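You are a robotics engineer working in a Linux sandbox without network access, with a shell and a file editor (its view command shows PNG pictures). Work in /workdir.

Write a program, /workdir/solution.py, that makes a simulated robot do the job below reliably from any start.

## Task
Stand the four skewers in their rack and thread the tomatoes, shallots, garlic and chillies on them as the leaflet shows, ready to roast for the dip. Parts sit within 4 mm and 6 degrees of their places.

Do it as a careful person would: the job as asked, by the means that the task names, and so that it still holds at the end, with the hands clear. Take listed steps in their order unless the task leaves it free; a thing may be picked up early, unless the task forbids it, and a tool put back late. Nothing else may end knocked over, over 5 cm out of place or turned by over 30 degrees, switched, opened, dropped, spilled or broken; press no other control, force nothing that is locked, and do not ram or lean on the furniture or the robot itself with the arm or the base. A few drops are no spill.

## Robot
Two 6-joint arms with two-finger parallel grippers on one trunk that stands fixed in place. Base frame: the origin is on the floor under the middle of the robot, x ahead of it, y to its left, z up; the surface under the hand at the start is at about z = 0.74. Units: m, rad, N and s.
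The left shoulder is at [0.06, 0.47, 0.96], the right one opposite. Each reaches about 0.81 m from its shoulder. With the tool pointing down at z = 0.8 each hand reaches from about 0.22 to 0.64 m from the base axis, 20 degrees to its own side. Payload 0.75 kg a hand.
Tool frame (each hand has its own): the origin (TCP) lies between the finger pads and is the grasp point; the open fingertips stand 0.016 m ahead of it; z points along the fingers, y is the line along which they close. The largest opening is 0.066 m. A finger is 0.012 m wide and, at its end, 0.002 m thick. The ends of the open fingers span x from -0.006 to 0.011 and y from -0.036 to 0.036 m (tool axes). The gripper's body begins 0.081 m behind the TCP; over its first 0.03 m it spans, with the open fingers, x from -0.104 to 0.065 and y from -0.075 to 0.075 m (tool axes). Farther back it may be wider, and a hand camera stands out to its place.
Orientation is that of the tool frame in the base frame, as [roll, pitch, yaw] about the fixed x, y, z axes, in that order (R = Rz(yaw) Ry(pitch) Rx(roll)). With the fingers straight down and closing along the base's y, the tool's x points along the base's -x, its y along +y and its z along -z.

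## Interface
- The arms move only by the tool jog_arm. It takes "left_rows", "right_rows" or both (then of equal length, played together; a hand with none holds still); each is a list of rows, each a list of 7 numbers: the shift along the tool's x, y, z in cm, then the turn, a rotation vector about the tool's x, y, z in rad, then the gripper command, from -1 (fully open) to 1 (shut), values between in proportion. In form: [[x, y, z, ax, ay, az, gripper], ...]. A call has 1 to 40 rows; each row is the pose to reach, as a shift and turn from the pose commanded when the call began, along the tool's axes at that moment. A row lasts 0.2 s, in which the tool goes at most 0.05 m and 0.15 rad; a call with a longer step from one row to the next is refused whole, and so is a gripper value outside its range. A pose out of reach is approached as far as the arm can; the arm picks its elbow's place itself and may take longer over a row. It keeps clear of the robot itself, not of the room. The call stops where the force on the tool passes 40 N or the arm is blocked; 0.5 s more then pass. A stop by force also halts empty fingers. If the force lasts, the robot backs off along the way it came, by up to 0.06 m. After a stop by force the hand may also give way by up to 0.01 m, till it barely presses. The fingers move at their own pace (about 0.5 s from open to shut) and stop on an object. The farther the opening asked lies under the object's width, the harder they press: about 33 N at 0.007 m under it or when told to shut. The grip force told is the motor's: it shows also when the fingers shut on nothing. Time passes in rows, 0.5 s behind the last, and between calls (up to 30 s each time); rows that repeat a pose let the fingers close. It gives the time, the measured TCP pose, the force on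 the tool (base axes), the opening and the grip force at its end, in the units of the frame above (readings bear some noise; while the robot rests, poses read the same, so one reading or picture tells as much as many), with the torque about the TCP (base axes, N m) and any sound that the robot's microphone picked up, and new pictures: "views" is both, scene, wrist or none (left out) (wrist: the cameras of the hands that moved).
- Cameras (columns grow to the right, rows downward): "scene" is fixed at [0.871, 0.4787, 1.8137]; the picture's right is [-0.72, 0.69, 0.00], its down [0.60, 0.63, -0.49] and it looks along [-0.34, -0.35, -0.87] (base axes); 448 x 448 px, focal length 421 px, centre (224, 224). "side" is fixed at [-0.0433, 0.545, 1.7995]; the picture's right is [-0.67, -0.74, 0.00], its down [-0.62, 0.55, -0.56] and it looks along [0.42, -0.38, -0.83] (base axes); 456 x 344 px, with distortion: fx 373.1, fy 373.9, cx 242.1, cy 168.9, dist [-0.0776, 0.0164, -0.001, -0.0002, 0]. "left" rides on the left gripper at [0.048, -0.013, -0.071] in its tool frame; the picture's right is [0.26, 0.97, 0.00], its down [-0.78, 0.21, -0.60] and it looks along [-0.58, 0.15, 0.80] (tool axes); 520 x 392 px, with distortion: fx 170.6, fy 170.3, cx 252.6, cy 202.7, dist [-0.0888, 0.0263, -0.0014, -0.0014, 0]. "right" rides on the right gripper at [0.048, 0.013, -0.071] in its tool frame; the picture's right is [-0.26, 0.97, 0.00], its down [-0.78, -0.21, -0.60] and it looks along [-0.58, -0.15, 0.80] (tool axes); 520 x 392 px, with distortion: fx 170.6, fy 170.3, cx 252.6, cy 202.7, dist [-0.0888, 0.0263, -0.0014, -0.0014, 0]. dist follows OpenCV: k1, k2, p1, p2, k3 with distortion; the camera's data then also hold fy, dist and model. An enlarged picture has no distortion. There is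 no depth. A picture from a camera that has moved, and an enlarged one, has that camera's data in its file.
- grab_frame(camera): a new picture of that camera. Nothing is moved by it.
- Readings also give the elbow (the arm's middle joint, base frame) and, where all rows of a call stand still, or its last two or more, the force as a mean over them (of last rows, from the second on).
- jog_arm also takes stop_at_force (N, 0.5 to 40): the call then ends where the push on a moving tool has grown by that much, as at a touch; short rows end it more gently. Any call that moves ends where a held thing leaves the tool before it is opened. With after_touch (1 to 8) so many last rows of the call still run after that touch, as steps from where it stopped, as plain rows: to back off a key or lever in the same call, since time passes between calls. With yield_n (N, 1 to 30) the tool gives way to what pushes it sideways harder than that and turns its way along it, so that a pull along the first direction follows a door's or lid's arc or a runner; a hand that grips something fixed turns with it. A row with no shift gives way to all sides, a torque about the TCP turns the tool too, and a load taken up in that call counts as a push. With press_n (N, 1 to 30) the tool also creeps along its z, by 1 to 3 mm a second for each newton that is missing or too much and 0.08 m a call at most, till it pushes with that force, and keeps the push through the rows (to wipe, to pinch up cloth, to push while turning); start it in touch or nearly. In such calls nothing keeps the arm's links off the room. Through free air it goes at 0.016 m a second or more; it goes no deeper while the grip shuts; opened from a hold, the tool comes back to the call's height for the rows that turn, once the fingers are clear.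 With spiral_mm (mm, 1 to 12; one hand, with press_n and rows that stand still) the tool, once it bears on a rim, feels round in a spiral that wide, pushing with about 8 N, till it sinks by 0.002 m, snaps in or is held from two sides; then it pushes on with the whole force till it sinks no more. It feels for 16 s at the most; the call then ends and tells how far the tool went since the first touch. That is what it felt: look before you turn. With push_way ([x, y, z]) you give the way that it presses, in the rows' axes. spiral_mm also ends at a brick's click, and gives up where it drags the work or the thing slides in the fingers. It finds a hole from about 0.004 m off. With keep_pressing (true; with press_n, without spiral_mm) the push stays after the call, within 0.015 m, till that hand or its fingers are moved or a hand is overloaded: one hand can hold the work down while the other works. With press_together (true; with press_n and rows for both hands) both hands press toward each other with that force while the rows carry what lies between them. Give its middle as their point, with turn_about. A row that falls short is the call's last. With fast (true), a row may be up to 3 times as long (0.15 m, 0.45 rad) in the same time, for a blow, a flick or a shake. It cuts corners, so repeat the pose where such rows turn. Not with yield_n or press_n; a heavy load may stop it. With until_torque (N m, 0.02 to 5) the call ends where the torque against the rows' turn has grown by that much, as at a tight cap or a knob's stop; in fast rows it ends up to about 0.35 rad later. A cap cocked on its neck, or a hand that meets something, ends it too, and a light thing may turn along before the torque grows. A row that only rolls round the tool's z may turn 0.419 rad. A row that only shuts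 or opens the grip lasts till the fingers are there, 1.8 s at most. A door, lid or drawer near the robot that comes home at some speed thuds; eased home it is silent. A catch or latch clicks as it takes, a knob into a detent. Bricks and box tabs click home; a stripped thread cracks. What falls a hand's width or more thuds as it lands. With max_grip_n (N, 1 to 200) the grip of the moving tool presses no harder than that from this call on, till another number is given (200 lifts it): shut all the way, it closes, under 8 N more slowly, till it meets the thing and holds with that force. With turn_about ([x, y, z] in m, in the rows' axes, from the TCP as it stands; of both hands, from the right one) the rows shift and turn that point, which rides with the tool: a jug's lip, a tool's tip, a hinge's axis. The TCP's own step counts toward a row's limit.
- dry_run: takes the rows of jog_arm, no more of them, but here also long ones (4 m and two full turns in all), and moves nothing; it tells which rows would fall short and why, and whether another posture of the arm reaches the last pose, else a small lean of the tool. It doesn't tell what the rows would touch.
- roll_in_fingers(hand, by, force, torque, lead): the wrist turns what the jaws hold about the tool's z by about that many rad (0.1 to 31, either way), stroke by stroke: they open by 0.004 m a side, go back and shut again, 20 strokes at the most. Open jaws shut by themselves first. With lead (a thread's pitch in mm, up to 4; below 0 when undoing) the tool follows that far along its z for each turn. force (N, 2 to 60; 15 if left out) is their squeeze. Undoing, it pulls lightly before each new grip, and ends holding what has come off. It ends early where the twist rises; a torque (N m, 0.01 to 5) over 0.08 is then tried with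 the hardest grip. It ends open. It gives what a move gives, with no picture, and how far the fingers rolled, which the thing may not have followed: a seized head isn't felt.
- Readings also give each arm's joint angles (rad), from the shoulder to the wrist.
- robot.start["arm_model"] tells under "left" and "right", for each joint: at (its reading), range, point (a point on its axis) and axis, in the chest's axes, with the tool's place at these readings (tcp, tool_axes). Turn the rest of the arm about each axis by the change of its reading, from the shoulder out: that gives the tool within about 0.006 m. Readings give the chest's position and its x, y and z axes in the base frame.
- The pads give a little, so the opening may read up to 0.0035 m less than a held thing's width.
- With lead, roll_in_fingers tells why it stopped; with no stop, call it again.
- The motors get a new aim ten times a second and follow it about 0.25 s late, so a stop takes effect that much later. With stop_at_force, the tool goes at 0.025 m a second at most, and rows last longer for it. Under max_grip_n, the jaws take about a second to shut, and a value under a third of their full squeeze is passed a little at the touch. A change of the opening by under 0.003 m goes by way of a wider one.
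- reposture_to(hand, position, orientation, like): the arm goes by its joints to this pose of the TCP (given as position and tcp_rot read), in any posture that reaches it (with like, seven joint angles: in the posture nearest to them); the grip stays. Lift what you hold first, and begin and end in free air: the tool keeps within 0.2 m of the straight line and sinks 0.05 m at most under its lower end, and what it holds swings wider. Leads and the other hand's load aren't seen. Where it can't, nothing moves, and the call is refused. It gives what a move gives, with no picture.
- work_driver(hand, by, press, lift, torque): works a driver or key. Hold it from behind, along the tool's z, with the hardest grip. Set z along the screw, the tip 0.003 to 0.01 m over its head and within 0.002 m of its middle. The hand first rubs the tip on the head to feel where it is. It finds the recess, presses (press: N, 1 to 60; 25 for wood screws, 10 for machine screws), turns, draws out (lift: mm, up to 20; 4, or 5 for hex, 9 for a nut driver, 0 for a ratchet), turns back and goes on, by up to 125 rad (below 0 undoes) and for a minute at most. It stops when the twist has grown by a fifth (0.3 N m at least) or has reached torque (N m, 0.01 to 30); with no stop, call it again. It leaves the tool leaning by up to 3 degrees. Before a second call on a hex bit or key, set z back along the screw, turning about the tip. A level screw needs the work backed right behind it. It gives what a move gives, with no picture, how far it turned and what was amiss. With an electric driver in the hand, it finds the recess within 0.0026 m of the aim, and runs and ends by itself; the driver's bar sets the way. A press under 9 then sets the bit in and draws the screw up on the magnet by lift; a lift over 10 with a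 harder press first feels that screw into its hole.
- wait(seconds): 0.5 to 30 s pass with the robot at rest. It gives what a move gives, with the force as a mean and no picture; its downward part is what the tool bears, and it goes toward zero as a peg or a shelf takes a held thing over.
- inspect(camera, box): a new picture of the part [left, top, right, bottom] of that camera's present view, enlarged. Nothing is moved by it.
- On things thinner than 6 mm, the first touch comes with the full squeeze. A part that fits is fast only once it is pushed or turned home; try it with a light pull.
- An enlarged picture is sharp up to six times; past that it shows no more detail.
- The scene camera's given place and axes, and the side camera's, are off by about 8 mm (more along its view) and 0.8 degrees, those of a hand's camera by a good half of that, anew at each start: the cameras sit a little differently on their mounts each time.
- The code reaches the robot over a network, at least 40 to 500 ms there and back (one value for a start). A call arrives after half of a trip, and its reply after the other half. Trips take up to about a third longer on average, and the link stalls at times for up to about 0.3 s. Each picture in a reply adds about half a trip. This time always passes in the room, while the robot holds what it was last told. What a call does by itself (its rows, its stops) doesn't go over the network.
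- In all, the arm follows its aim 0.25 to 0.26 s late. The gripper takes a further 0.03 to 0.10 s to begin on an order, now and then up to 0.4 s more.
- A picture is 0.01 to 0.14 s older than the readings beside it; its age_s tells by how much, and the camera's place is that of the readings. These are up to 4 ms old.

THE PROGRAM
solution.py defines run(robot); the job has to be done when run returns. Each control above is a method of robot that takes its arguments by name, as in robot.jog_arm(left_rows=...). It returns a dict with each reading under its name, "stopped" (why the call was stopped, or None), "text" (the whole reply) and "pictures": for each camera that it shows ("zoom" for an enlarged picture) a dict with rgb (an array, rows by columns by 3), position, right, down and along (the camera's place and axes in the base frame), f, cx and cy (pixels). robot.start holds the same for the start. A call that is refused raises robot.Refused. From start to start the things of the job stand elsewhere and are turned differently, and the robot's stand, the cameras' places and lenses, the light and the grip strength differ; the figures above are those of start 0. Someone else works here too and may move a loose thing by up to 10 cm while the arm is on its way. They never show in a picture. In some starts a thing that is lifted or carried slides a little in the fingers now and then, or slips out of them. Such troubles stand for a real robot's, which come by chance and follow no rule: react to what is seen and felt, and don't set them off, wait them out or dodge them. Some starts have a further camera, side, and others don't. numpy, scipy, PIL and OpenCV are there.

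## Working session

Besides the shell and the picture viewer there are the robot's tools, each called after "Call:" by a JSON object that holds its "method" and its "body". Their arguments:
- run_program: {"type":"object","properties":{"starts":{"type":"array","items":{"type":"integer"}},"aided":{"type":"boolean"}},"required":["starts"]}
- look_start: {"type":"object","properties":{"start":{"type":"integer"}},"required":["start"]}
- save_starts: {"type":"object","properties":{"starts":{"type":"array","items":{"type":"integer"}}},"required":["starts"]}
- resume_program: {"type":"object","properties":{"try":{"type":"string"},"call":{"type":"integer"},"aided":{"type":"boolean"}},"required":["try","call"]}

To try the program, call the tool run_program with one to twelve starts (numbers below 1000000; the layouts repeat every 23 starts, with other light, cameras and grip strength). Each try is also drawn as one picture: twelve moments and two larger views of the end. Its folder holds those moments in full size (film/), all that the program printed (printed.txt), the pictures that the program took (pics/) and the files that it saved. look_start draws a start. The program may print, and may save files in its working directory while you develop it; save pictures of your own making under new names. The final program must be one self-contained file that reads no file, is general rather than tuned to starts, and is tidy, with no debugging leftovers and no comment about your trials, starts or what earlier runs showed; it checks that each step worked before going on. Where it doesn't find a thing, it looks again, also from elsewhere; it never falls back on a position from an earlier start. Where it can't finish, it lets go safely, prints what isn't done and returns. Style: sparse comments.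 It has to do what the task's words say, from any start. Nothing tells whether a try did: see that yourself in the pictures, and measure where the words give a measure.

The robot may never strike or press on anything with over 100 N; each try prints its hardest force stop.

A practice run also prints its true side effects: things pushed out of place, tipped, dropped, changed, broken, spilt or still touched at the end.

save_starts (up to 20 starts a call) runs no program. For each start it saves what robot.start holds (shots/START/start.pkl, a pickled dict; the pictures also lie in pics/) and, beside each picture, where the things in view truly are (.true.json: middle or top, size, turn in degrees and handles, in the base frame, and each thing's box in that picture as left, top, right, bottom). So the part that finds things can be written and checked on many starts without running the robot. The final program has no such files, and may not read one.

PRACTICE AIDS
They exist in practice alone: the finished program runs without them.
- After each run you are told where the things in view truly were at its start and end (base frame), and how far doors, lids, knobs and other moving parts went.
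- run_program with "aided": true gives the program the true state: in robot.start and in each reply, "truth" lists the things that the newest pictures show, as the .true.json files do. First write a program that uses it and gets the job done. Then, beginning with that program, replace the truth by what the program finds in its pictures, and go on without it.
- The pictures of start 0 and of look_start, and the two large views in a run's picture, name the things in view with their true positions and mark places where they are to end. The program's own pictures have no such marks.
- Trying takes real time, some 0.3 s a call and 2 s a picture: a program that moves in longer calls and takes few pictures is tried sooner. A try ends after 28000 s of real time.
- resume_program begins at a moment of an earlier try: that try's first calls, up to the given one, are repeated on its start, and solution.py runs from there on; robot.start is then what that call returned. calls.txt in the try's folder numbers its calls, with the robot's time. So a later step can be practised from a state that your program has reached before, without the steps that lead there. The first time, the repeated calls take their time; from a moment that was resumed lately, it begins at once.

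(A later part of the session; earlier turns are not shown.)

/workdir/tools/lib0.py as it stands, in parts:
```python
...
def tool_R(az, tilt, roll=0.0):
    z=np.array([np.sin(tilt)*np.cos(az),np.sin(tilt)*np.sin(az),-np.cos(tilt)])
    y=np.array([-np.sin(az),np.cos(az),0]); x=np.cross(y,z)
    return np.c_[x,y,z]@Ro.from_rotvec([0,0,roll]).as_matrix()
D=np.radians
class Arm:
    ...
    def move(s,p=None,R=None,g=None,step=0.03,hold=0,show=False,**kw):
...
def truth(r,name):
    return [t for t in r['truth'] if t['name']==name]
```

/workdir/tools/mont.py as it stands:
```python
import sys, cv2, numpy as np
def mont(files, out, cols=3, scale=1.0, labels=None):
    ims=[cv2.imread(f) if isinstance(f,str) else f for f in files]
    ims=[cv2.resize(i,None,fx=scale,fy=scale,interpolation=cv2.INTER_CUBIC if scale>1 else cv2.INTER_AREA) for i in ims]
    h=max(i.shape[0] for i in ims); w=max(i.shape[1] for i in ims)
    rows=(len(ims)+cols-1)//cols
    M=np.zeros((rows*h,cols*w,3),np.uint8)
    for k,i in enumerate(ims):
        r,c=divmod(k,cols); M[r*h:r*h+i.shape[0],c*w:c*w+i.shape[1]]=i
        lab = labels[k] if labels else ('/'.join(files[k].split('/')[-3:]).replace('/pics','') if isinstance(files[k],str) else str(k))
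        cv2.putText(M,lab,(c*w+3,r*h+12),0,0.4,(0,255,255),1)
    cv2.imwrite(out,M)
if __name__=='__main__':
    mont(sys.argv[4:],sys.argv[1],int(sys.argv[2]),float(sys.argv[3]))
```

Call:
{"method": "run_program", "body": {"starts": [0], "aided": true}}

```text
start 0: the program ran to its end; ended at 38 s after 24 calls; force stops 0; side effects: sk rack is still touched; picture: runs/005_start0/film.png
truly, at the start (base frame, m): skewer rack middle [0.518, 0.068, 0.756], turned 1.0 degrees; skewer middle [0.528, -0.174, 0.826], turned -93.0 degrees; skewer middle [0.526, -0.234, 0.826], turned -93.0 degrees; skewer middle [0.523, -0.294, 0.826], turned -93.0 degrees; skewer middle [0.52, -0.354, 0.826], turned -93.0 degrees; small tomato middle [0.356, 0.547, 0.756], turned 93.0 degrees; small tomato middle [0.615, 0.573, 0.756], turned -161.0 degrees; small tomato middle [0.583, 0.329, 0.761], turned 130.0 degrees; small tomato middle [0.472, 0.278, 0.761], turned -63.0 degrees; shallot middle [0.32, 0.465, 0.758], turned -168.0 degrees; shallot middle [0.337, 0.128, 0.753], turned 10.0 degrees; shallot middle [0.461, 0.433, 0.758], turned 179.0 degrees; shallot middle [0.308, 0.185, 0.753], turned -10.0 degrees; garlic clove middle [0.317, -0.044, 0.748], turned -136.0 degrees; garlic clove middle [0.669, 0.266, 0.748], turned -86.0 degrees; garlic clove middle [0.676, 0.403, 0.748], turned -43.0 degrees
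truly, at the end (base frame, m): skewer rack middle [0.501, 0.072, 0.756], turned 2.0 degrees; skewer middle [0.528, -0.174, 0.826], turned -93.0 degrees; skewer middle [0.526, -0.234, 0.826], turned -93.0 degrees; skewer middle [0.523, -0.294, 0.826], turned -93.0 degrees; skewer middle [0.52, -0.354, 0.826], turned -93.0 degrees; small tomato middle [0.356, 0.547, 0.756], turned 93.0 degrees; small tomato middle [0.615, 0.573, 0.756], turned -161.0 degrees; small tomato middle [0.583, 0.329, 0.761], turned 130.0 degrees; small tomato middle [0.472, 0.278, 0.761], turned -63.0 degrees; shallot middle [0.32, 0.465, 0.758], turned -168.0 degrees; shallot middle [0.337, 0.128, 0.753], turned 10.0 degrees; shallot middle [0.461, 0.433, 0.758], turned 179.0 degrees; shallot middle [0.308, 0.185, 0.753], turned -10.0 degrees; garlic clove middle [0.317, -0.044, 0.748], turned -136.0 degrees; garlic clove middle [0.669, 0.266, 0.748], turned -86.0 degrees; garlic clove middle [0.676, 0.403, 0.748], turned -43.0 degrees
342  0.     1.969  0.014  1.518  0.265] None
left t=30.9 cmd [0.413 0.066 0.9  ] err mm [0.6 0.4 4.1] deg [-0.4 -0.2 -0.2] F [-9.7 11.2 -1.7] w 0.0661 q [0.85  0.7   0.    1.03  0.003 1.405 0.846] None
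left t=32.5 cmd [0.413 0.066 0.8  ] err mm [ 2.2 -2.   7.3] deg [-0.6 -0.4  0.1] F [ 2.2 -1.4  2.5] w 0.0661 q [0.85  0.819 0.    1.145 0.003 1.168 0.85 ] None
left t=33.5 cmd [0.413 0.066 0.775] err mm [ 2.3 -1.9  7.9] deg [-0.6 -0.4  0.1] F [ 0.6 -1.4  2.4] w 0.0661 q [0.852 0.859 0.    1.154 0.003 1.117 0.85 ] None
clock: 35.7
left_position: [0.4153, 0.0643, 0.7817]
left_tcp_rot: [-3.133, 0.007, 3.141]
left_contact_force: [-1.6, 2.5, 5.3]
left_mean force: [-0.69, 1.02, 5.35]
left_moment: [-0.07, 0.02, -0.03]
left_grip_width: 0.027
left_finger_force: 32.9
left_joint angles: [0.85, 0.86, 0.0, 1.155, 0.002, 1.115, 0.85]
left_elbow: [0.236, 0.2702, 1.1111]
right_position: [0.3019, -0.399, 1.0459]
right_tcp_rot: [3.129, -0.01, -3.138]
right_contact_force: [5.3, 1.6, 0.3]
right_mean force: [5.95, 1.95, 0.88]
right_moment: [0.02, -0.15, 0.0]
right_grip_width: 0.0661
right_finger_force: 0.1
right_joint angles: [0.276, -0.347, 0.0, 1.974, 0.014, 1.522, 0.271]
right_elbow: [0.016, -0.4829, 1.2621]
left joints allow a turn about the tool's z of: [3.84, -2.094]
chest position: [-0.0001, 0.0, 0.96]
chest axes: [[1.0, 0.0, 0.0001], [0.0, 1.0, 0.0], [-0.0001, 0.0, 1.0]]
left t=35.7 cmd [0.413 0.066 0.775] err mm [ 2.3 -1.7  6.7] deg [-0.5 -0.4 -0. ] F [-1.6  2.5  5.3] w 0.027 q [0.85  0.86  0.    1.155 0.002 1.115 0.85 ] None
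clock: 37.7
left_position: [0.3974, 0.0675, 0.7817]
left_tcp_rot: [-3.133, 0.023, 3.14]
left_contact_force: [15.0, -10.6, 6.2]
left_moment: [0.25, 0.13, -0.21]
left_grip_width: 0.027
left_finger_force: 32.5
left_joint angles: [0.878, 0.805, 0.0, 1.265, -0.012, 1.051, 0.88]
left_elbow: [0.2249, 0.2719, 1.125]
right_position: [0.3017, -0.3991, 1.0459]
right_tcp_rot: [3.129, -0.01, -3.138]
right_contact_force: [5.8, 2.3, 0.2]
right_moment: [0.0, -0.12, 0.01]
right_grip_width: 0.0661
right_finger_force: 0.1
right_joint angles: [0.276, -0.347, 0.0, 1.974, 0.014, 1.522, 0.271]
right_elbow: [0.015, -0.4831, 1.2621]
left joints allow a turn about the tool's z of: [3.84, -2.094]
chest position: [0.0001, 0.0, 0.96]
chest axes: [[1.0, 0.0, -0.0001], [0.0, 1.0, 0.0001], [0.0001, -0.0001, 1.0]]
left t=37.7 cmd [0.383 0.066 0.775] err mm [14.4  1.5  6.7] deg [-0.5 -1.3 -0.1] F [ 15.  -10.6   6.2] w 0.027 q [ 0.878  0.805  0.     1.265 -0.012  1.051  0.88 ] None
```

```bash
cd /workdir; d=$(ls -d runs/* | tail -1); grep -E '^(left|right) t=|^[0-9.]+$' $d/printed.txt | cut -c1-230;  python3 tools/mont.py tmp/a.png 4 0.9 $(ls $d/pics/*.png | grep -v /000_ | head -16); python3 tools/mont.py tmp/b.png 4 0.9 $(ls $d/pics/*.png | grep -v /000_ | tail -n +17)
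```

```text
left t=2.8 cmd [0.3  0.45 1.05] err mm [ 1.5 -0.5 -1. ] deg [-0.7  0.2 -0.2] F [ 7.9 -2.2  1.2] w 0.0661 q [ 0.075 -0.382  0.     1.993  0.012  1.536  0.07 ] None
right t=5.1 cmd [ 0.5  -0.12  1.05] err mm [-3.5 -1.1  7.6] deg [ 0.6 -0.1 -0.3] F [1.3 1.2 4.7] w 0.0661 q [ 0.724  0.213  0.     1.501 -0.23   0.658  0.335] None
right t=7.3 cmd [ 0.68 -0.08  0.9 ] err mm [-2.3  0.3 -1. ] deg [0.3 0.6 0.3] F [-14.9 -12.3   0.9] w 0.0661 q [ 0.667  1.023  0.     0.717 -0.698  0.63   0.899] None
right t=11.6 cmd [ 0.5  -0.12  1.05] err mm [  5.3   2.2 -15.4] deg [-0.4  1.  -0.3] F [10.1  9.  -0.4] w 0.0661 q [ 0.717  0.265  0.     1.491 -0.227  0.641  0.328] None
right t=13.8 cmd [ 0.4 -0.1  1. ] err mm [ 1.1 -1.2  3.8] deg [ 0.2 -0.4  0.2] F [-11.6 -12.5  -6.2] w 0.0661 q [ 0.826  0.522  0.     1.005 -0.003  1.607  0.82 ] None
left t=17.5 cmd [0.42 0.15 1.05] err mm [-1.3  4.1  1.4] deg [-0.1 -0.   0.6] F [-8.3  3.4 -2.9] w 0.0661 q [ 0.403  0.136  0.     1.716  1.021  1.075 -1.578] None
right t=19.7 cmd [ 0.4 -0.1  1. ] err mm [0.7 0.4 3.6] deg [ 0.2 -0.1  0.2] F [1.3 1.  2.3] w 0.0 q [0.826 0.529 0.    0.993 0.002 1.616 0.822] None
right t=23.4 cmd [ 0.4 -0.1  1. ] err mm [0.6 0.4 2. ] deg [ 0.2  0.  -0.2] F [3.9 4.9 5. ] w 0.0 q [ 0.826  0.531  0.     0.998  0.002  1.611 -0.742] None
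right t=27.1 cmd [ 0.3  -0.4   1.05] err mm [ 3.8  3.  -4. ] deg [0.7 0.4 0.7] F [7.4 3.6 2.8] w 0.0661 q [ 0.281 -0.342  0.     1.969  0.014  1.518  0.265] None
left t=30.9 cmd [0.413 0.066 0.9  ] err mm [0.6 0.4 4.1] deg [-0.4 -0.2 -0.2] F [-9.7 11.2 -1.7] w 0.0661 q [0.85  0.7   0.    1.03  0.003 1.405 0.846] None
left t=32.5 cmd [0.413 0.066 0.8  ] err mm [ 2.2 -2.   7.3] deg [-0.6 -0.4  0.1] F [ 2.2 -1.4  2.5] w 0.0661 q [0.85  0.819 0.    1.145 0.003 1.168 0.85 ] None
left t=33.5 cmd [0.413 0.066 0.775] err mm [ 2.3 -1.9  7.9] deg [-0.6 -0.4  0.1] F [ 0.6 -1.4  2.4] w 0.0661 q [0.852 0.859 0.    1.154 0.003 1.117 0.85 ] None
left t=35.7 cmd [0.413 0.066 0.775] err mm [ 2.3 -1.7  6.7] deg [-0.5 -0.4 -0. ] F [-1.6  2.5  5.3] w 0.027 q [0.85  0.86  0.    1.155 0.002 1.115 0.85 ] None
left t=37.7 cmd [0.383 0.066 0.775] err mm [14.4  1.5  6.7] deg [-0.5 -1.3 -0.1] F [ 15.  -10.6   6.2] w 0.027 q [ 0.878  0.805  0.     1.265 -0.012  1.051  0.88 ] None
```

View /workdir/tmp/a.png

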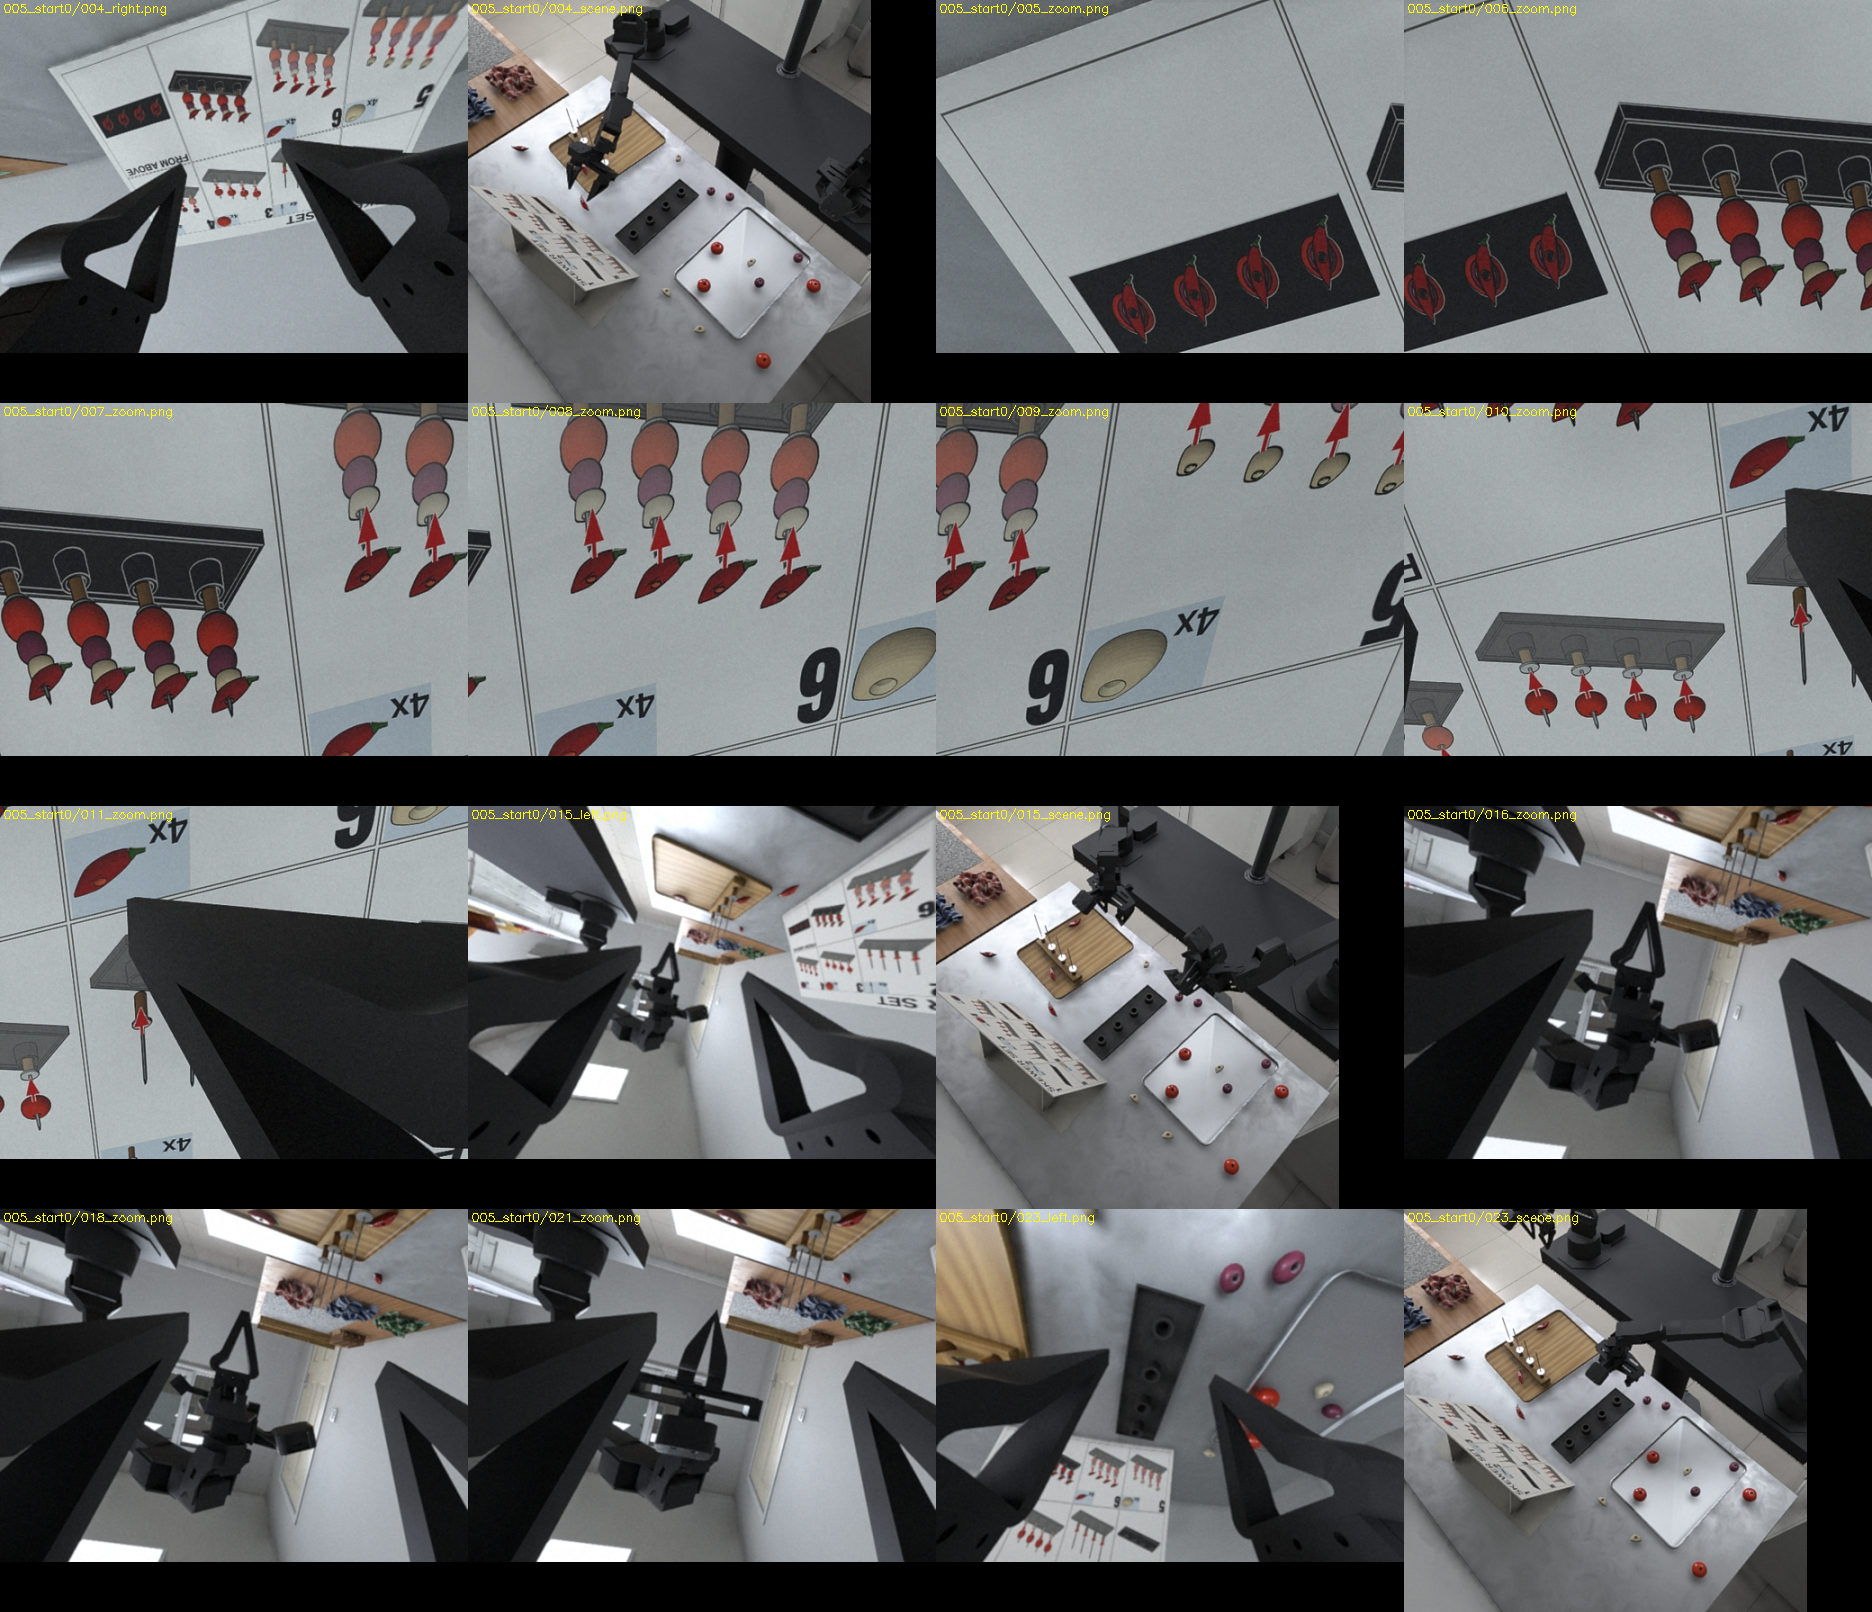

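```bash
cd /workdir; cat > tmp/rect.py << 'EOF'
import cv2,numpy as np,json,glob
d='runs/005_start0/pics/'
def load(n):
    j=json.load(open(d+n+'.json')); j={k:np.array(v) if isinstance(v,list) else v for k,v in j.items()}; j['im']=cv2.imread(d+n+'.png'); return j
def K(p): return np.array([[p['f'],0,p['cx']],[0,p['f'],p['cy']],[0,0,1]])
p=load('005_zoom')
# rack rectangle corners in "from above" (picture is upside down)
src=np.array([[1380-936,294],[1071-936,276]])/0.9
g=cv2.cvtColor(p['im'],cv2.COLOR_BGR2GRAY)
p6=load('006_zoom')
c=np.array([[1380-936,294],[1339-936,194],[1071-936,276]])/0.9
# use the full picture for the plane: fit from panel corners
pts=np.array([[1380-936,294],[1339-936,194],[1071-936,276]])/0.9
full=load('004_right')
# leaflet outer corners in the full picture
cv2.imwrite('tmp/b.png',cv2.resize(full['im'],None,fx=3,fy=3,interpolation=cv2.INTER_CUBIC))
# plane normal from rectangle constraint: search normal so that the rack has right angles and aspect 0.29:0.09
from scipy.optimize import least_squares
rays=(np.linalg.inv(K(p))@np.c_[pts,np.ones(3)].T).T
def P(x): 
    n=np.array([x[0],x[1],1]); return rays/(rays@n)[:,None],n
def res(x):
    Q,n=P(x); a=Q[0]-Q[1]; b=Q[2]-Q[1]
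    return [a@b/np.linalg.norm(a)/np.linalg.norm(b), np.linalg.norm(a)/np.linalg.norm(b)-0.09/0.29]
for x0 in ([0,0],[0.5,-0.5],[-0.5,-.5],[0.5,0.5]):
    s=least_squares(res,x0); Q,n=P(s.x); print(s.x,s.cost, -(n[0]*p['right']+n[1]*p['down']+n[2]*p['along'])/np.linalg.norm(n))
best=None
for x0 in ([0,0],[0.5,-0.5],[-0.5,-.5],[0.5,0.5]):
    s=least_squares(res,x0); Q,n=P(s.x); N=-(n[0]*p['right']+n[1]*p['down']+n[2]*p['along'])/np.linalg.norm(n)
    if best is None or abs(N[1])<best[0]: best=(abs(N[1]),Q)
Q=best[1]
ex=Q[2]-Q[1]; ey=Q[1]-Q[0]; ey*=np.linalg.norm(ex)/np.linalg.norm(ey)
S=420
out=np.zeros((800,1900,3),np.uint8)
for nme in ['011_zoom','010_zoom','005_zoom','006_zoom','007_zoom','008_zoom','009_zoom']:
    q=load(nme)
    H=K(q)@np.c_[ex/S,ey/S,Q[0]-ex*1420/S-ey*450/S]
    w=cv2.warpPerspective(q['im'],H,(1900,800),flags=cv2.INTER_CUBIC|cv2.WARP_INVERSE_MAP)
    m=cv2.erode((w.sum(2)>0).astype(np.uint8),np.ones((9,9)))>0; out[m]=w[m]
cv2.imwrite('tmp/a.png',out)
EOF
python3 tmp/rect.py
```

```text
[-0.01978422 -0.57746449] 2.933996900617468e-18 [-0.86670687 -0.11126545  0.48618285]
[-0.01978422 -0.57746447] 1.533132937064785e-18 [-0.86670688 -0.11126544  0.48618284]
[-0.01978422 -0.57746448] 1.0262646434684417e-25 [-0.86670688 -0.11126544  0.48618285]
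[-0.01978422 -0.57746448] 7.274761601990574e-28 [-0.86670688 -0.11126544  0.48618285]
```

View /workdir/tmp/a.png

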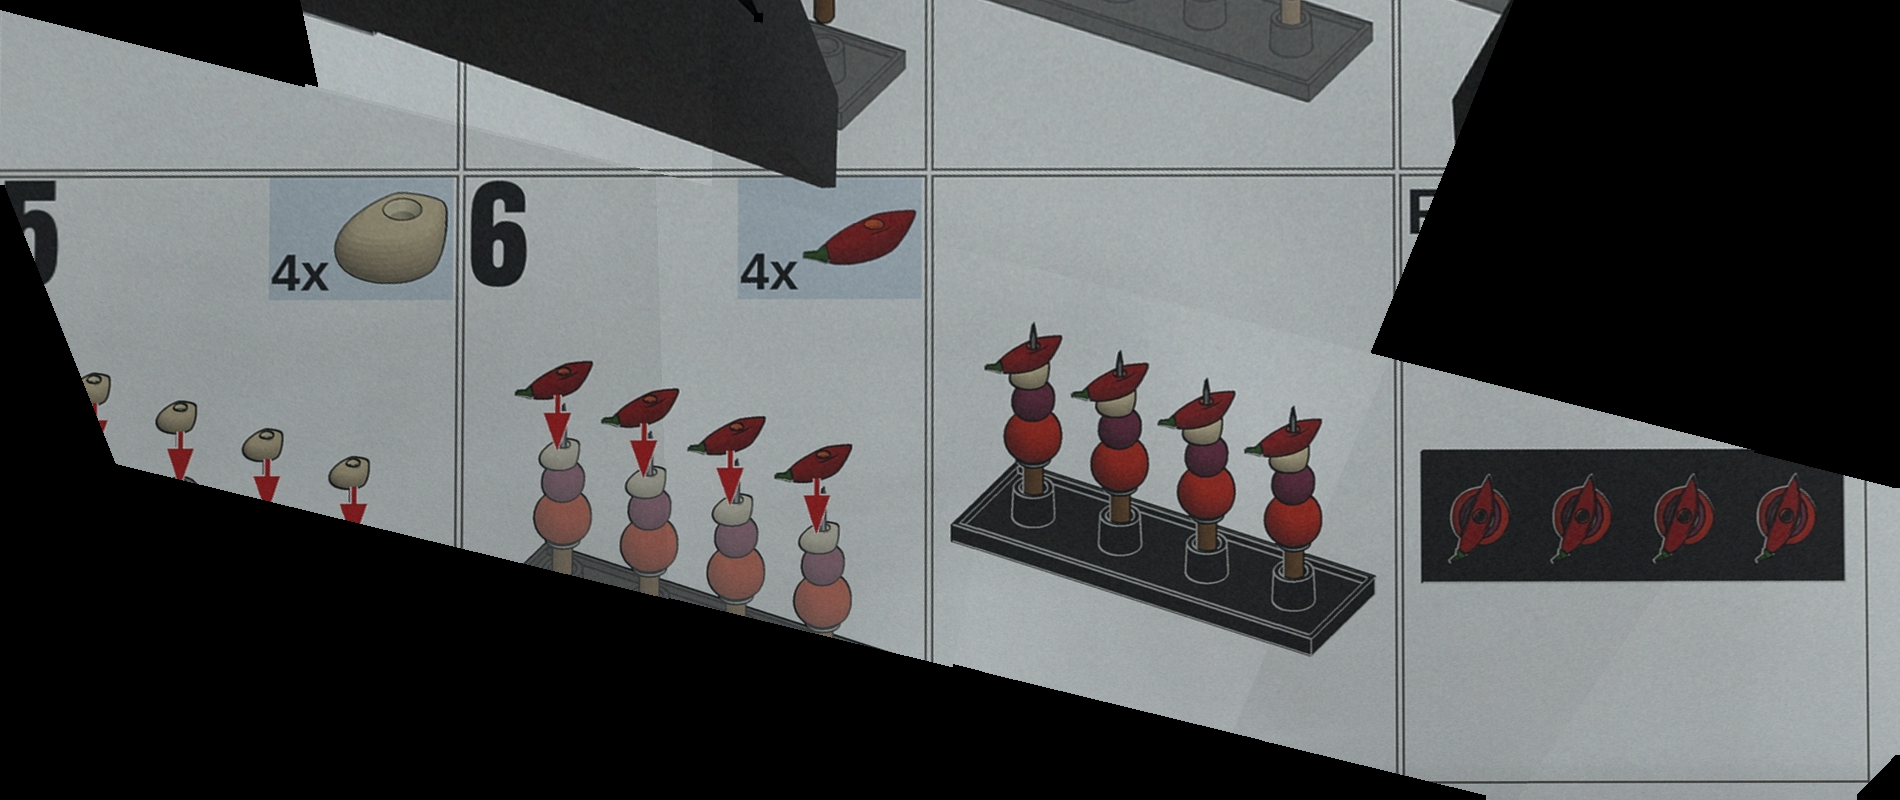

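```bash
cd /workdir; cat > tmp/e3.py << 'EOF'
def run(robot):
    L=Arm(robot,'left'); Rr=Arm(robot,'right')
    Rr.move([0.3,-0.4,1.05],tool_R(D(0),D(0)),g=-1)
    L.move([0.478,0.066,0.9],tool_R(D(0),D(0)))
    L.move([0.478,0.066,0.80])
    L.move([0.478,0.066,0.768])
    L.move(g=1,hold=4,views='both')
    r=L.move([0.478,0.066,0.80],step=0.005,views='both')
    print(truth(r,'skewer rack'))
    r=L.move([0.40,0.02,0.80],tool_R(D(50),D(0)),step=0.005,views='both')
    print(truth(r,'skewer rack'))
    r=L.move([0.40,0.02,0.77],step=0.005,views='both')
    L.move(g=-0.5,hold=4)
    L.move([0.40,0.02,0.9],views='both')
EOF
cat tools/lib0.py tmp/e3.py > solution.py
```

```text
(no output)
```

Call:
{"method": "run_program", "body": {"starts": [0], "aided": true}}

```text
start 0: the program ran to its end; ended at 20 s after 10 calls; force stops 0; side effects: none; picture: runs/006_start0/film.png
truly, at the start (base frame, m): skewer rack middle [0.518, 0.068, 0.756], turned 1.0 degrees; skewer middle [0.528, -0.174, 0.826], turned -93.0 degrees; skewer middle [0.526, -0.234, 0.826], turned -93.0 degrees; skewer middle [0.523, -0.294, 0.826], turned -93.0 degrees; skewer middle [0.52, -0.354, 0.826], turned -93.0 degrees; small tomato middle [0.356, 0.547, 0.756], turned 93.0 degrees; small tomato middle [0.615, 0.573, 0.756], turned -161.0 degrees; small tomato middle [0.583, 0.329, 0.761], turned 130.0 degrees; small tomato middle [0.472, 0.278, 0.761], turned -63.0 degrees; shallot middle [0.32, 0.465, 0.758], turned -168.0 degrees; shallot middle [0.337, 0.128, 0.753], turned 10.0 degrees; shallot middle [0.461, 0.433, 0.758], turned 179.0 degrees; shallot middle [0.308, 0.185, 0.753], turned -10.0 degrees; garlic clove middle [0.317, -0.044, 0.748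], turned -136.0 degrees; garlic clove middle [0.669, 0.266, 0.748], turned -86.0 degrees; garlic clove middle [0.676, 0.403, 0.748], turned -43.0 degrees
truly, at the end (base frame, m): skewer rack middle [0.517, 0.057, 0.756], turned 6.0 degrees; skewer middle [0.528, -0.174, 0.826], turned -93.0 degrees; skewer middle [0.526, -0.234, 0.826], turned -93.0 degrees; skewer middle [0.523, -0.294, 0.826], turned -93.0 degrees; skewer middle [0.52, -0.354, 0.826], turned -93.0 degrees; small tomato middle [0.356, 0.547, 0.756], turned 93.0 degrees; small tomato middle [0.615, 0.573, 0.756], turned -161.0 degrees; small tomato middle [0.583, 0.329, 0.761], turned 130.0 degrees; small tomato middle [0.472, 0.278, 0.761], turned -63.0 degrees; shallot middle [0.32, 0.465, 0.758], turned -168.0 degrees; shallot middle [0.337, 0.128, 0.753], turned 10.0 degrees; shallot middle [0.461, 0.433, 0.758], turned 179.0 degrees; shallot middle [0.308, 0.185, 0.753], turned -10.0 degrees; garlic clove middle [0.317, -0.044, 0.748], turned -136.0 degrees; garlic clove middle [0.669, 0.266, 0.748], turned -86.0 degrees; garlic clove middle [0.676, 0.403, 0.748], turned -43.0 degrees
right t=2.6 cmd [ 0.3  -0.4   1.05] err mm [ 0.6  0.2 -1. ] deg [0.4 0.8 0.1] F [8.3 2.4 4.6] w 0.0661 q [ 0.276 -0.347  0.     1.963  0.01   1.539  0.274] None
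left t=4.6 cmd [0.478 0.066 0.9  ] err mm [-1.8 -1.6  2.8] deg [-0.2 -0.   0.2] F [-13.3  13.2  -2.5] w 0.0661 q [0.771 0.972 0.    0.524 0.003 1.644 0.775] None
left t=6.1 cmd [0.478 0.066 0.8  ] err mm [ 0.4 -3.9  8.2] deg [-0.5 -0.3  0.3] F [ 2.4 -2.   2.8] w 0.0661 q [0.771 1.028 0.    0.731 0.002 1.374 0.775] None
left t=7.1 cmd [0.478 0.066 0.768] err mm [ 0.2 -3.5  6.2] deg [-0.3 -0.2  0.3] F [-0.9 -0.2  3.4] w 0.0661 q [0.771 1.079 0.    0.745 0.002 1.311 0.775] None
left t=9.0 cmd [0.478 0.066 0.768] err mm [ 1.1 -2.2  4.4] deg [-0.3 -0.3  0.4] F [-4.1  4.5  6.7] w 0.0275 q [0.77  1.079 0.    0.752 0.    1.306 0.775] None
left t=11.2 cmd [0.478 0.066 0.8  ] err mm [ -5.2   4.1 -26.5] deg [ 1.6  1.6 -0.2] F [ -1.1   2.4 -10.7] w 0.0275 q [0.77  1.077 0.    0.752 0.    1.353 0.764] None
[{'name': 'skewer rack', 'centre': [0.512, 0.072, 0.756], 'size': [0.29, 0.09, 0.032], 'yaw': 1.0, 'tilt': 0, 'foot_top_z': [0.74, 0.772]}]
left t=13.4 cmd [0.4  0.02 0.8 ] err mm [ 53.   35.3 -14.8] deg [  0.6   1.7 -35.8] F [-10.6  11.5   0.4] w 0.0 q [0.81  1.03  0.    0.805 0.005 1.337 1.056] stopped in row 8 (left hand): the held thing left the tool; the commanded pose is now the measured one
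[{'name': 'skewer rack', 'centre': [0.511, 0.07, 0.756], 'size': [0.29, 0.09, 0.032], 'yaw': 2.0, 'tilt': 0, 'foot_top_z': [0.74, 0.772]}]
left t=15.7 cmd [0.4  0.02 0.77] err mm [54.2 33.8 -6.4] deg [  0.2   1.4 -35.8] F [-11.2  10.4   8. ] w 0.0 q [0.81  1.068 0.    0.805 0.007 1.292 1.054] None
left t=17.6 cmd [0.4  0.02 0.77] err mm [57.3 34.7 -6.4] deg [  0.2   1.  -35.7] F [-7.   6.9  6.7] w 0.049 q [0.806 1.068 0.    0.805 0.005 1.286 1.052] None
left t=19.4 cmd [0.4  0.02 0.9 ] err mm [ 54.4  37.6 -35.9] deg [  1.7   3.7 -35.6] F [ 0.2  0.9 -4.8] w 0.0496 q [0.806 0.998 0.    0.602 0.005 1.609 1.054] None
```

```bash
cd /workdir; d=$(ls -d runs/* | tail -1); python3 tools/mont.py tmp/a.png 4 0.9 $(ls $d/pics/*.png | grep -v /000_ | head -8)
```

```text
(no output)
```

View /workdir/tmp/a.png

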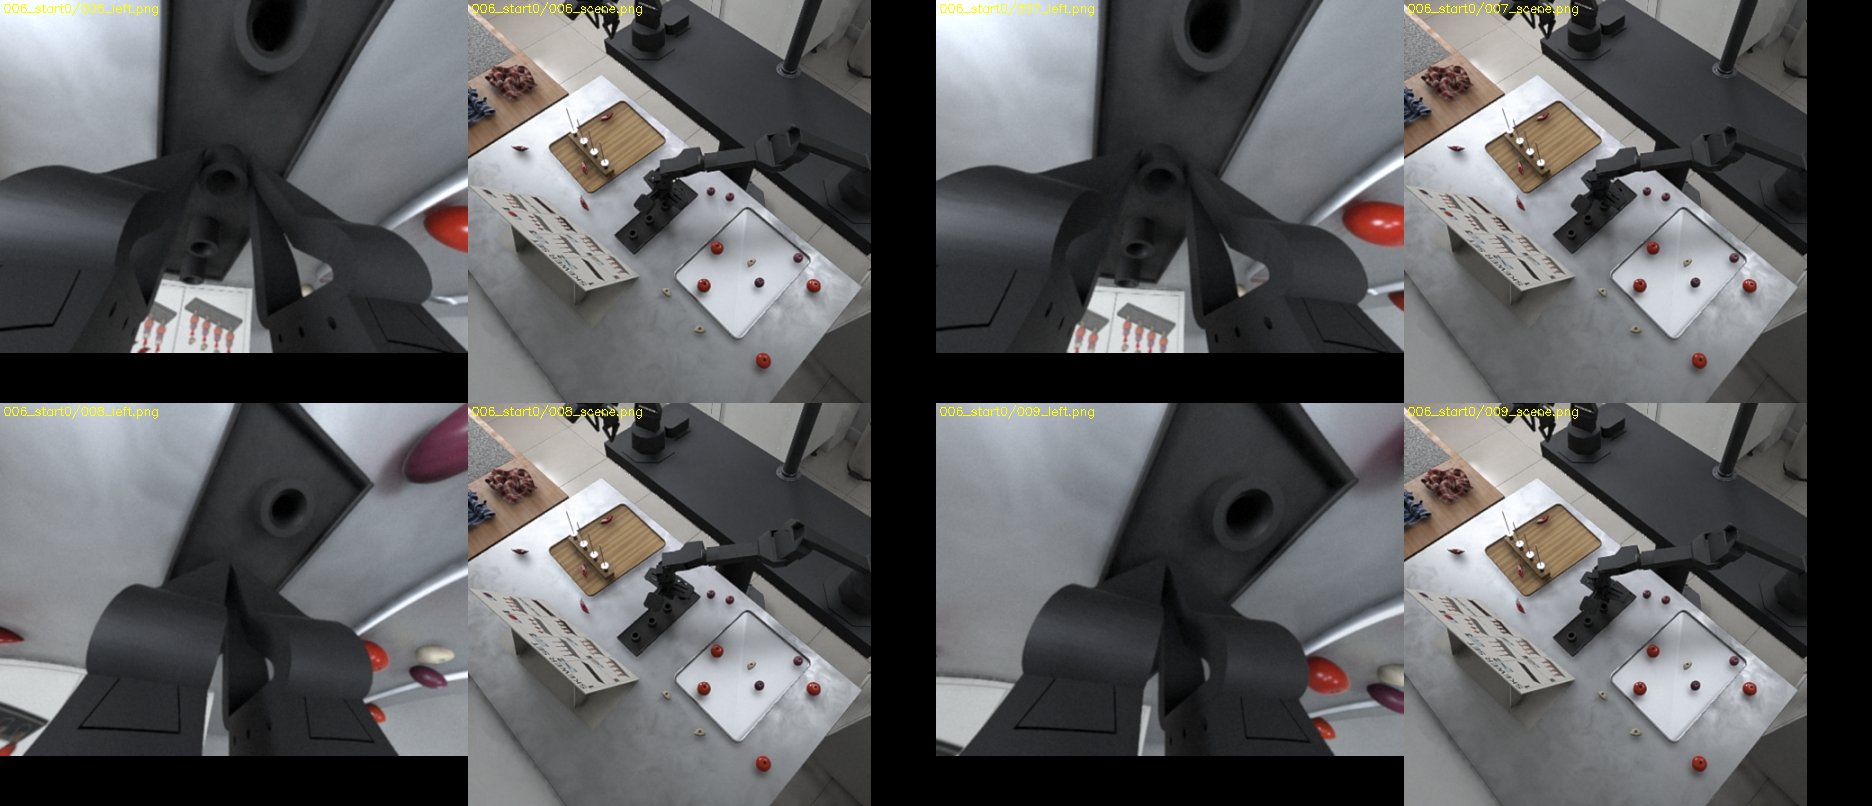

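```bash
cd /workdir; cat > tmp/e3.py << 'EOF'
def run(robot):
    L=Arm(robot,'left'); Rr=Arm(robot,'right')
    Rr.move([0.3,-0.4,1.05],tool_R(D(0),D(0)),g=-1)
    L.move([0.413,0.066,0.9],tool_R(D(0),D(0)))
    L.move([0.413,0.066,0.80])
    L.move([0.413,0.066,0.768])
    L.move(g=0.0,hold=4)
    for a in range(5,60,5):
        r=L.move([0.413+0.18*(1-np.cos(D(a))),0.066-0.18*np.sin(D(a)),0.768],tool_R(D(a),0),step=0.005,views='scene' if a%15==10 else 'none')
        print(truth(r,'skewer rack'))
    L.move(g=-0.5,hold=4)
    L.move(L.p+[0,0,0.12],views='both')
EOF
cat tools/lib0.py tmp/e3.py > solution.py
```

```text
(no output)
```

Call:
{"method": "run_program", "body": {"starts": [0], "aided": true}}

```text
start 0: the program ran to its end; ended at 25 s after 18 calls; force stops 0; side effects: none; picture: runs/007_start0/film.png
truly, at the start (base frame, m): skewer rack middle [0.518, 0.068, 0.756], turned 1.0 degrees; skewer middle [0.528, -0.174, 0.826], turned -93.0 degrees; skewer middle [0.526, -0.234, 0.826], turned -93.0 degrees; skewer middle [0.523, -0.294, 0.826], turned -93.0 degrees; skewer middle [0.52, -0.354, 0.826], turned -93.0 degrees; small tomato middle [0.356, 0.547, 0.756], turned 93.0 degrees; small tomato middle [0.615, 0.573, 0.756], turned -161.0 degrees; small tomato middle [0.583, 0.329, 0.761], turned 130.0 degrees; small tomato middle [0.472, 0.278, 0.761], turned -63.0 degrees; shallot middle [0.32, 0.465, 0.758], turned -168.0 degrees; shallot middle [0.337, 0.128, 0.753], turned 10.0 degrees; shallot middle [0.461, 0.433, 0.758], turned 179.0 degrees; shallot middle [0.308, 0.185, 0.753], turned -10.0 degrees; garlic clove middle [0.317, -0.044, 0.748], turned -136.0 degrees; garlic clove middle [0.669, 0.266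, 0.748], turned -86.0 degrees; garlic clove middle [0.676, 0.403, 0.748], turned -43.0 degrees
truly, at the end (base frame, m): skewer rack middle [0.528, 0.026, 0.756], turned 17.0 degrees; skewer middle [0.528, -0.174, 0.826], turned -93.0 degrees; skewer middle [0.526, -0.234, 0.826], turned -93.0 degrees; skewer middle [0.523, -0.294, 0.826], turned -93.0 degrees; skewer middle [0.52, -0.354, 0.826], turned -93.0 degrees; small tomato middle [0.356, 0.547, 0.756], turned 93.0 degrees; small tomato middle [0.615, 0.573, 0.756], turned -161.0 degrees; small tomato middle [0.583, 0.329, 0.761], turned 130.0 degrees; small tomato middle [0.472, 0.278, 0.761], turned -63.0 degrees; shallot middle [0.32, 0.465, 0.758], turned -168.0 degrees; shallot middle [0.337, 0.128, 0.753], turned 10.0 degrees; shallot middle [0.461, 0.433, 0.758], turned 179.0 degrees; shallot middle [0.308, 0.185, 0.753], turned -10.0 degrees; garlic clove middle [0.317, -0.044, 0.748], turned -136.0 degrees; garlic clove middle [0.669, 0.266, 0.748], turned -86.0 degrees; garlic clove middle [0.676, 0.403, 0.748], turned -43.0 degrees
  0.768 ] err mm [1.2 7.5 3. ] deg [-0.  -0.1 -1.3] F [-13.5  18.8   4.2] w 0.0336 q [0.906 1.225 0.    0.463 0.    1.452 1.318] None
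[{'name': 'skewer rack', 'centre': [0.527, 0.028, 0.756], 'size': [0.29, 0.09, 0.032], 'yaw': 16.0, 'tilt': 0, 'foot_top_z': [0.74, 0.772]}]
left t=17.0 cmd [ 0.4371 -0.024   0.768 ] err mm [-6.  21.4  2.9] deg [-0.  -0.1 -5.8] F [-0.6  4.8  3.7] w 0.0336 q [0.906 1.225 0.    0.461 0.    1.452 1.328] None
[{'name': 'skewer rack', 'centre': [0.527, 0.028, 0.756], 'size': [0.29, 0.09, 0.032], 'yaw': 16.0, 'tilt': 0, 'foot_top_z': [0.74, 0.772]}]
left t=17.8 cmd [ 0.4456 -0.0372  0.768 ] err mm [-14.3  33.6   3.2] deg [ -0.   -0.1 -10.2] F [-11.5  19.2   2.9] w 0.0336 q [0.906 1.234 0.    0.443 0.    1.461 1.337] None
[{'name': 'skewer rack', 'centre': [0.527, 0.028, 0.756], 'size': [0.29, 0.09, 0.032], 'yaw': 17.0, 'tilt': 0, 'foot_top_z': [0.74, 0.772]}]
left t=18.7 cmd [ 0.4551 -0.0497  0.768 ] err mm [-24.4  46.   -1.9] deg [ -0.2  -0.3 -14.6] F [ 7.6 -7.   0.8] w 0.0336 q [0.908 1.234 0.    0.461 0.    1.442 1.349] None
[{'name': 'skewer rack', 'centre': [0.527, 0.028, 0.756], 'size': [0.29, 0.09, 0.032], 'yaw': 17.0, 'tilt': 0, 'foot_top_z': [0.74, 0.772]}]
left t=19.6 cmd [ 0.4657 -0.0613  0.768 ] err mm [-35.5  57.4  -4.3] deg [ -0.2  -0.3 -19. ] F [-7.9 11.4  0.1] w 0.0336 q [0.908 1.234 0.    0.469 0.    1.433 1.361] None
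[{'name': 'skewer rack', 'centre': [0.527, 0.028, 0.756], 'size': [0.29, 0.09, 0.032], 'yaw': 17.0, 'tilt': 0, 'foot_top_z': [0.74, 0.772]}]
left t=20.5 cmd [ 0.4773 -0.0719  0.768 ] err mm [-47.   68.1  -4.2] deg [ -0.1  -0.3 -23.4] F [-4.8  9.5 -0.4] w 0.0336 q [0.908 1.234 0.    0.469 0.    1.433 1.372] None
[{'name': 'skewer rack', 'centre': [0.527, 0.028, 0.756], 'size': [0.29, 0.09, 0.032], 'yaw': 17.0, 'tilt': 0, 'foot_top_z': [0.74, 0.772]}]
left t=21.3 cmd [ 0.4898 -0.0814  0.768 ] err mm [-59.   75.3   0.5] deg [ -0.4  -0.7 -27.7] F [-13.3  18.9   0.7] w 0.0336 q [0.909 1.237 0.    0.447 0.    1.447 1.386] None
[{'name': 'skewer rack', 'centre': [0.528, 0.026, 0.756], 'size': [0.29, 0.09, 0.032], 'yaw': 17.0, 'tilt': 0, 'foot_top_z': [0.74, 0.772]}]
left t=23.2 cmd [ 0.4898 -0.0814  0.768 ] err mm [-60.7  74.2  -4. ] deg [ -0.5  -0.6 -27.7] F [  9.4 -10.8   1.5] w 0.0496 q [0.913 1.236 0.    0.463 0.    1.428 1.388] None
left t=24.8 cmd [ 0.4898 -0.0814  0.888 ] err mm [-66.   81.  -29.8] deg [  0.4   0.5 -27.7] F [ 0.2 -0.1 -4.7] w 0.0496 q [0.913 1.15  0.    0.319 0.    1.682 1.389] None
```

```bash
cd /workdir; cat > tmp/e3.py << 'EOF'
def run(robot):
    L=Arm(robot,'left'); Rr=Arm(robot,'right')
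    L.move([0.3,0.4,1.05],tool_R(D(0),D(0)),g=-1)
    Rr.move([0.4276,-0.005,0.95],tool_R(D(17),D(0)))
    Rr.move([0.4276,-0.005,0.80])
    Rr.move([0.4276,-0.005,0.768])
    Rr.move(g=0.0,hold=4,views='both')
    for k in range(1,8):
        r=Rr.move([0.4276+0.008*k,-0.005-0.012*k,0.768],tool_R(D(17+4*k),0),step=0.005,views='scene' if k==7 else 'none')
        print(truth(r,'skewer rack'))
    Rr.move(g=-0.5,hold=4)
    Rr.move(Rr.p+[-0.03,0.02,0.22],views='both')
EOF
cat tools/lib0.py tmp/e3.py > solution.py
```

```text
(no output)
```

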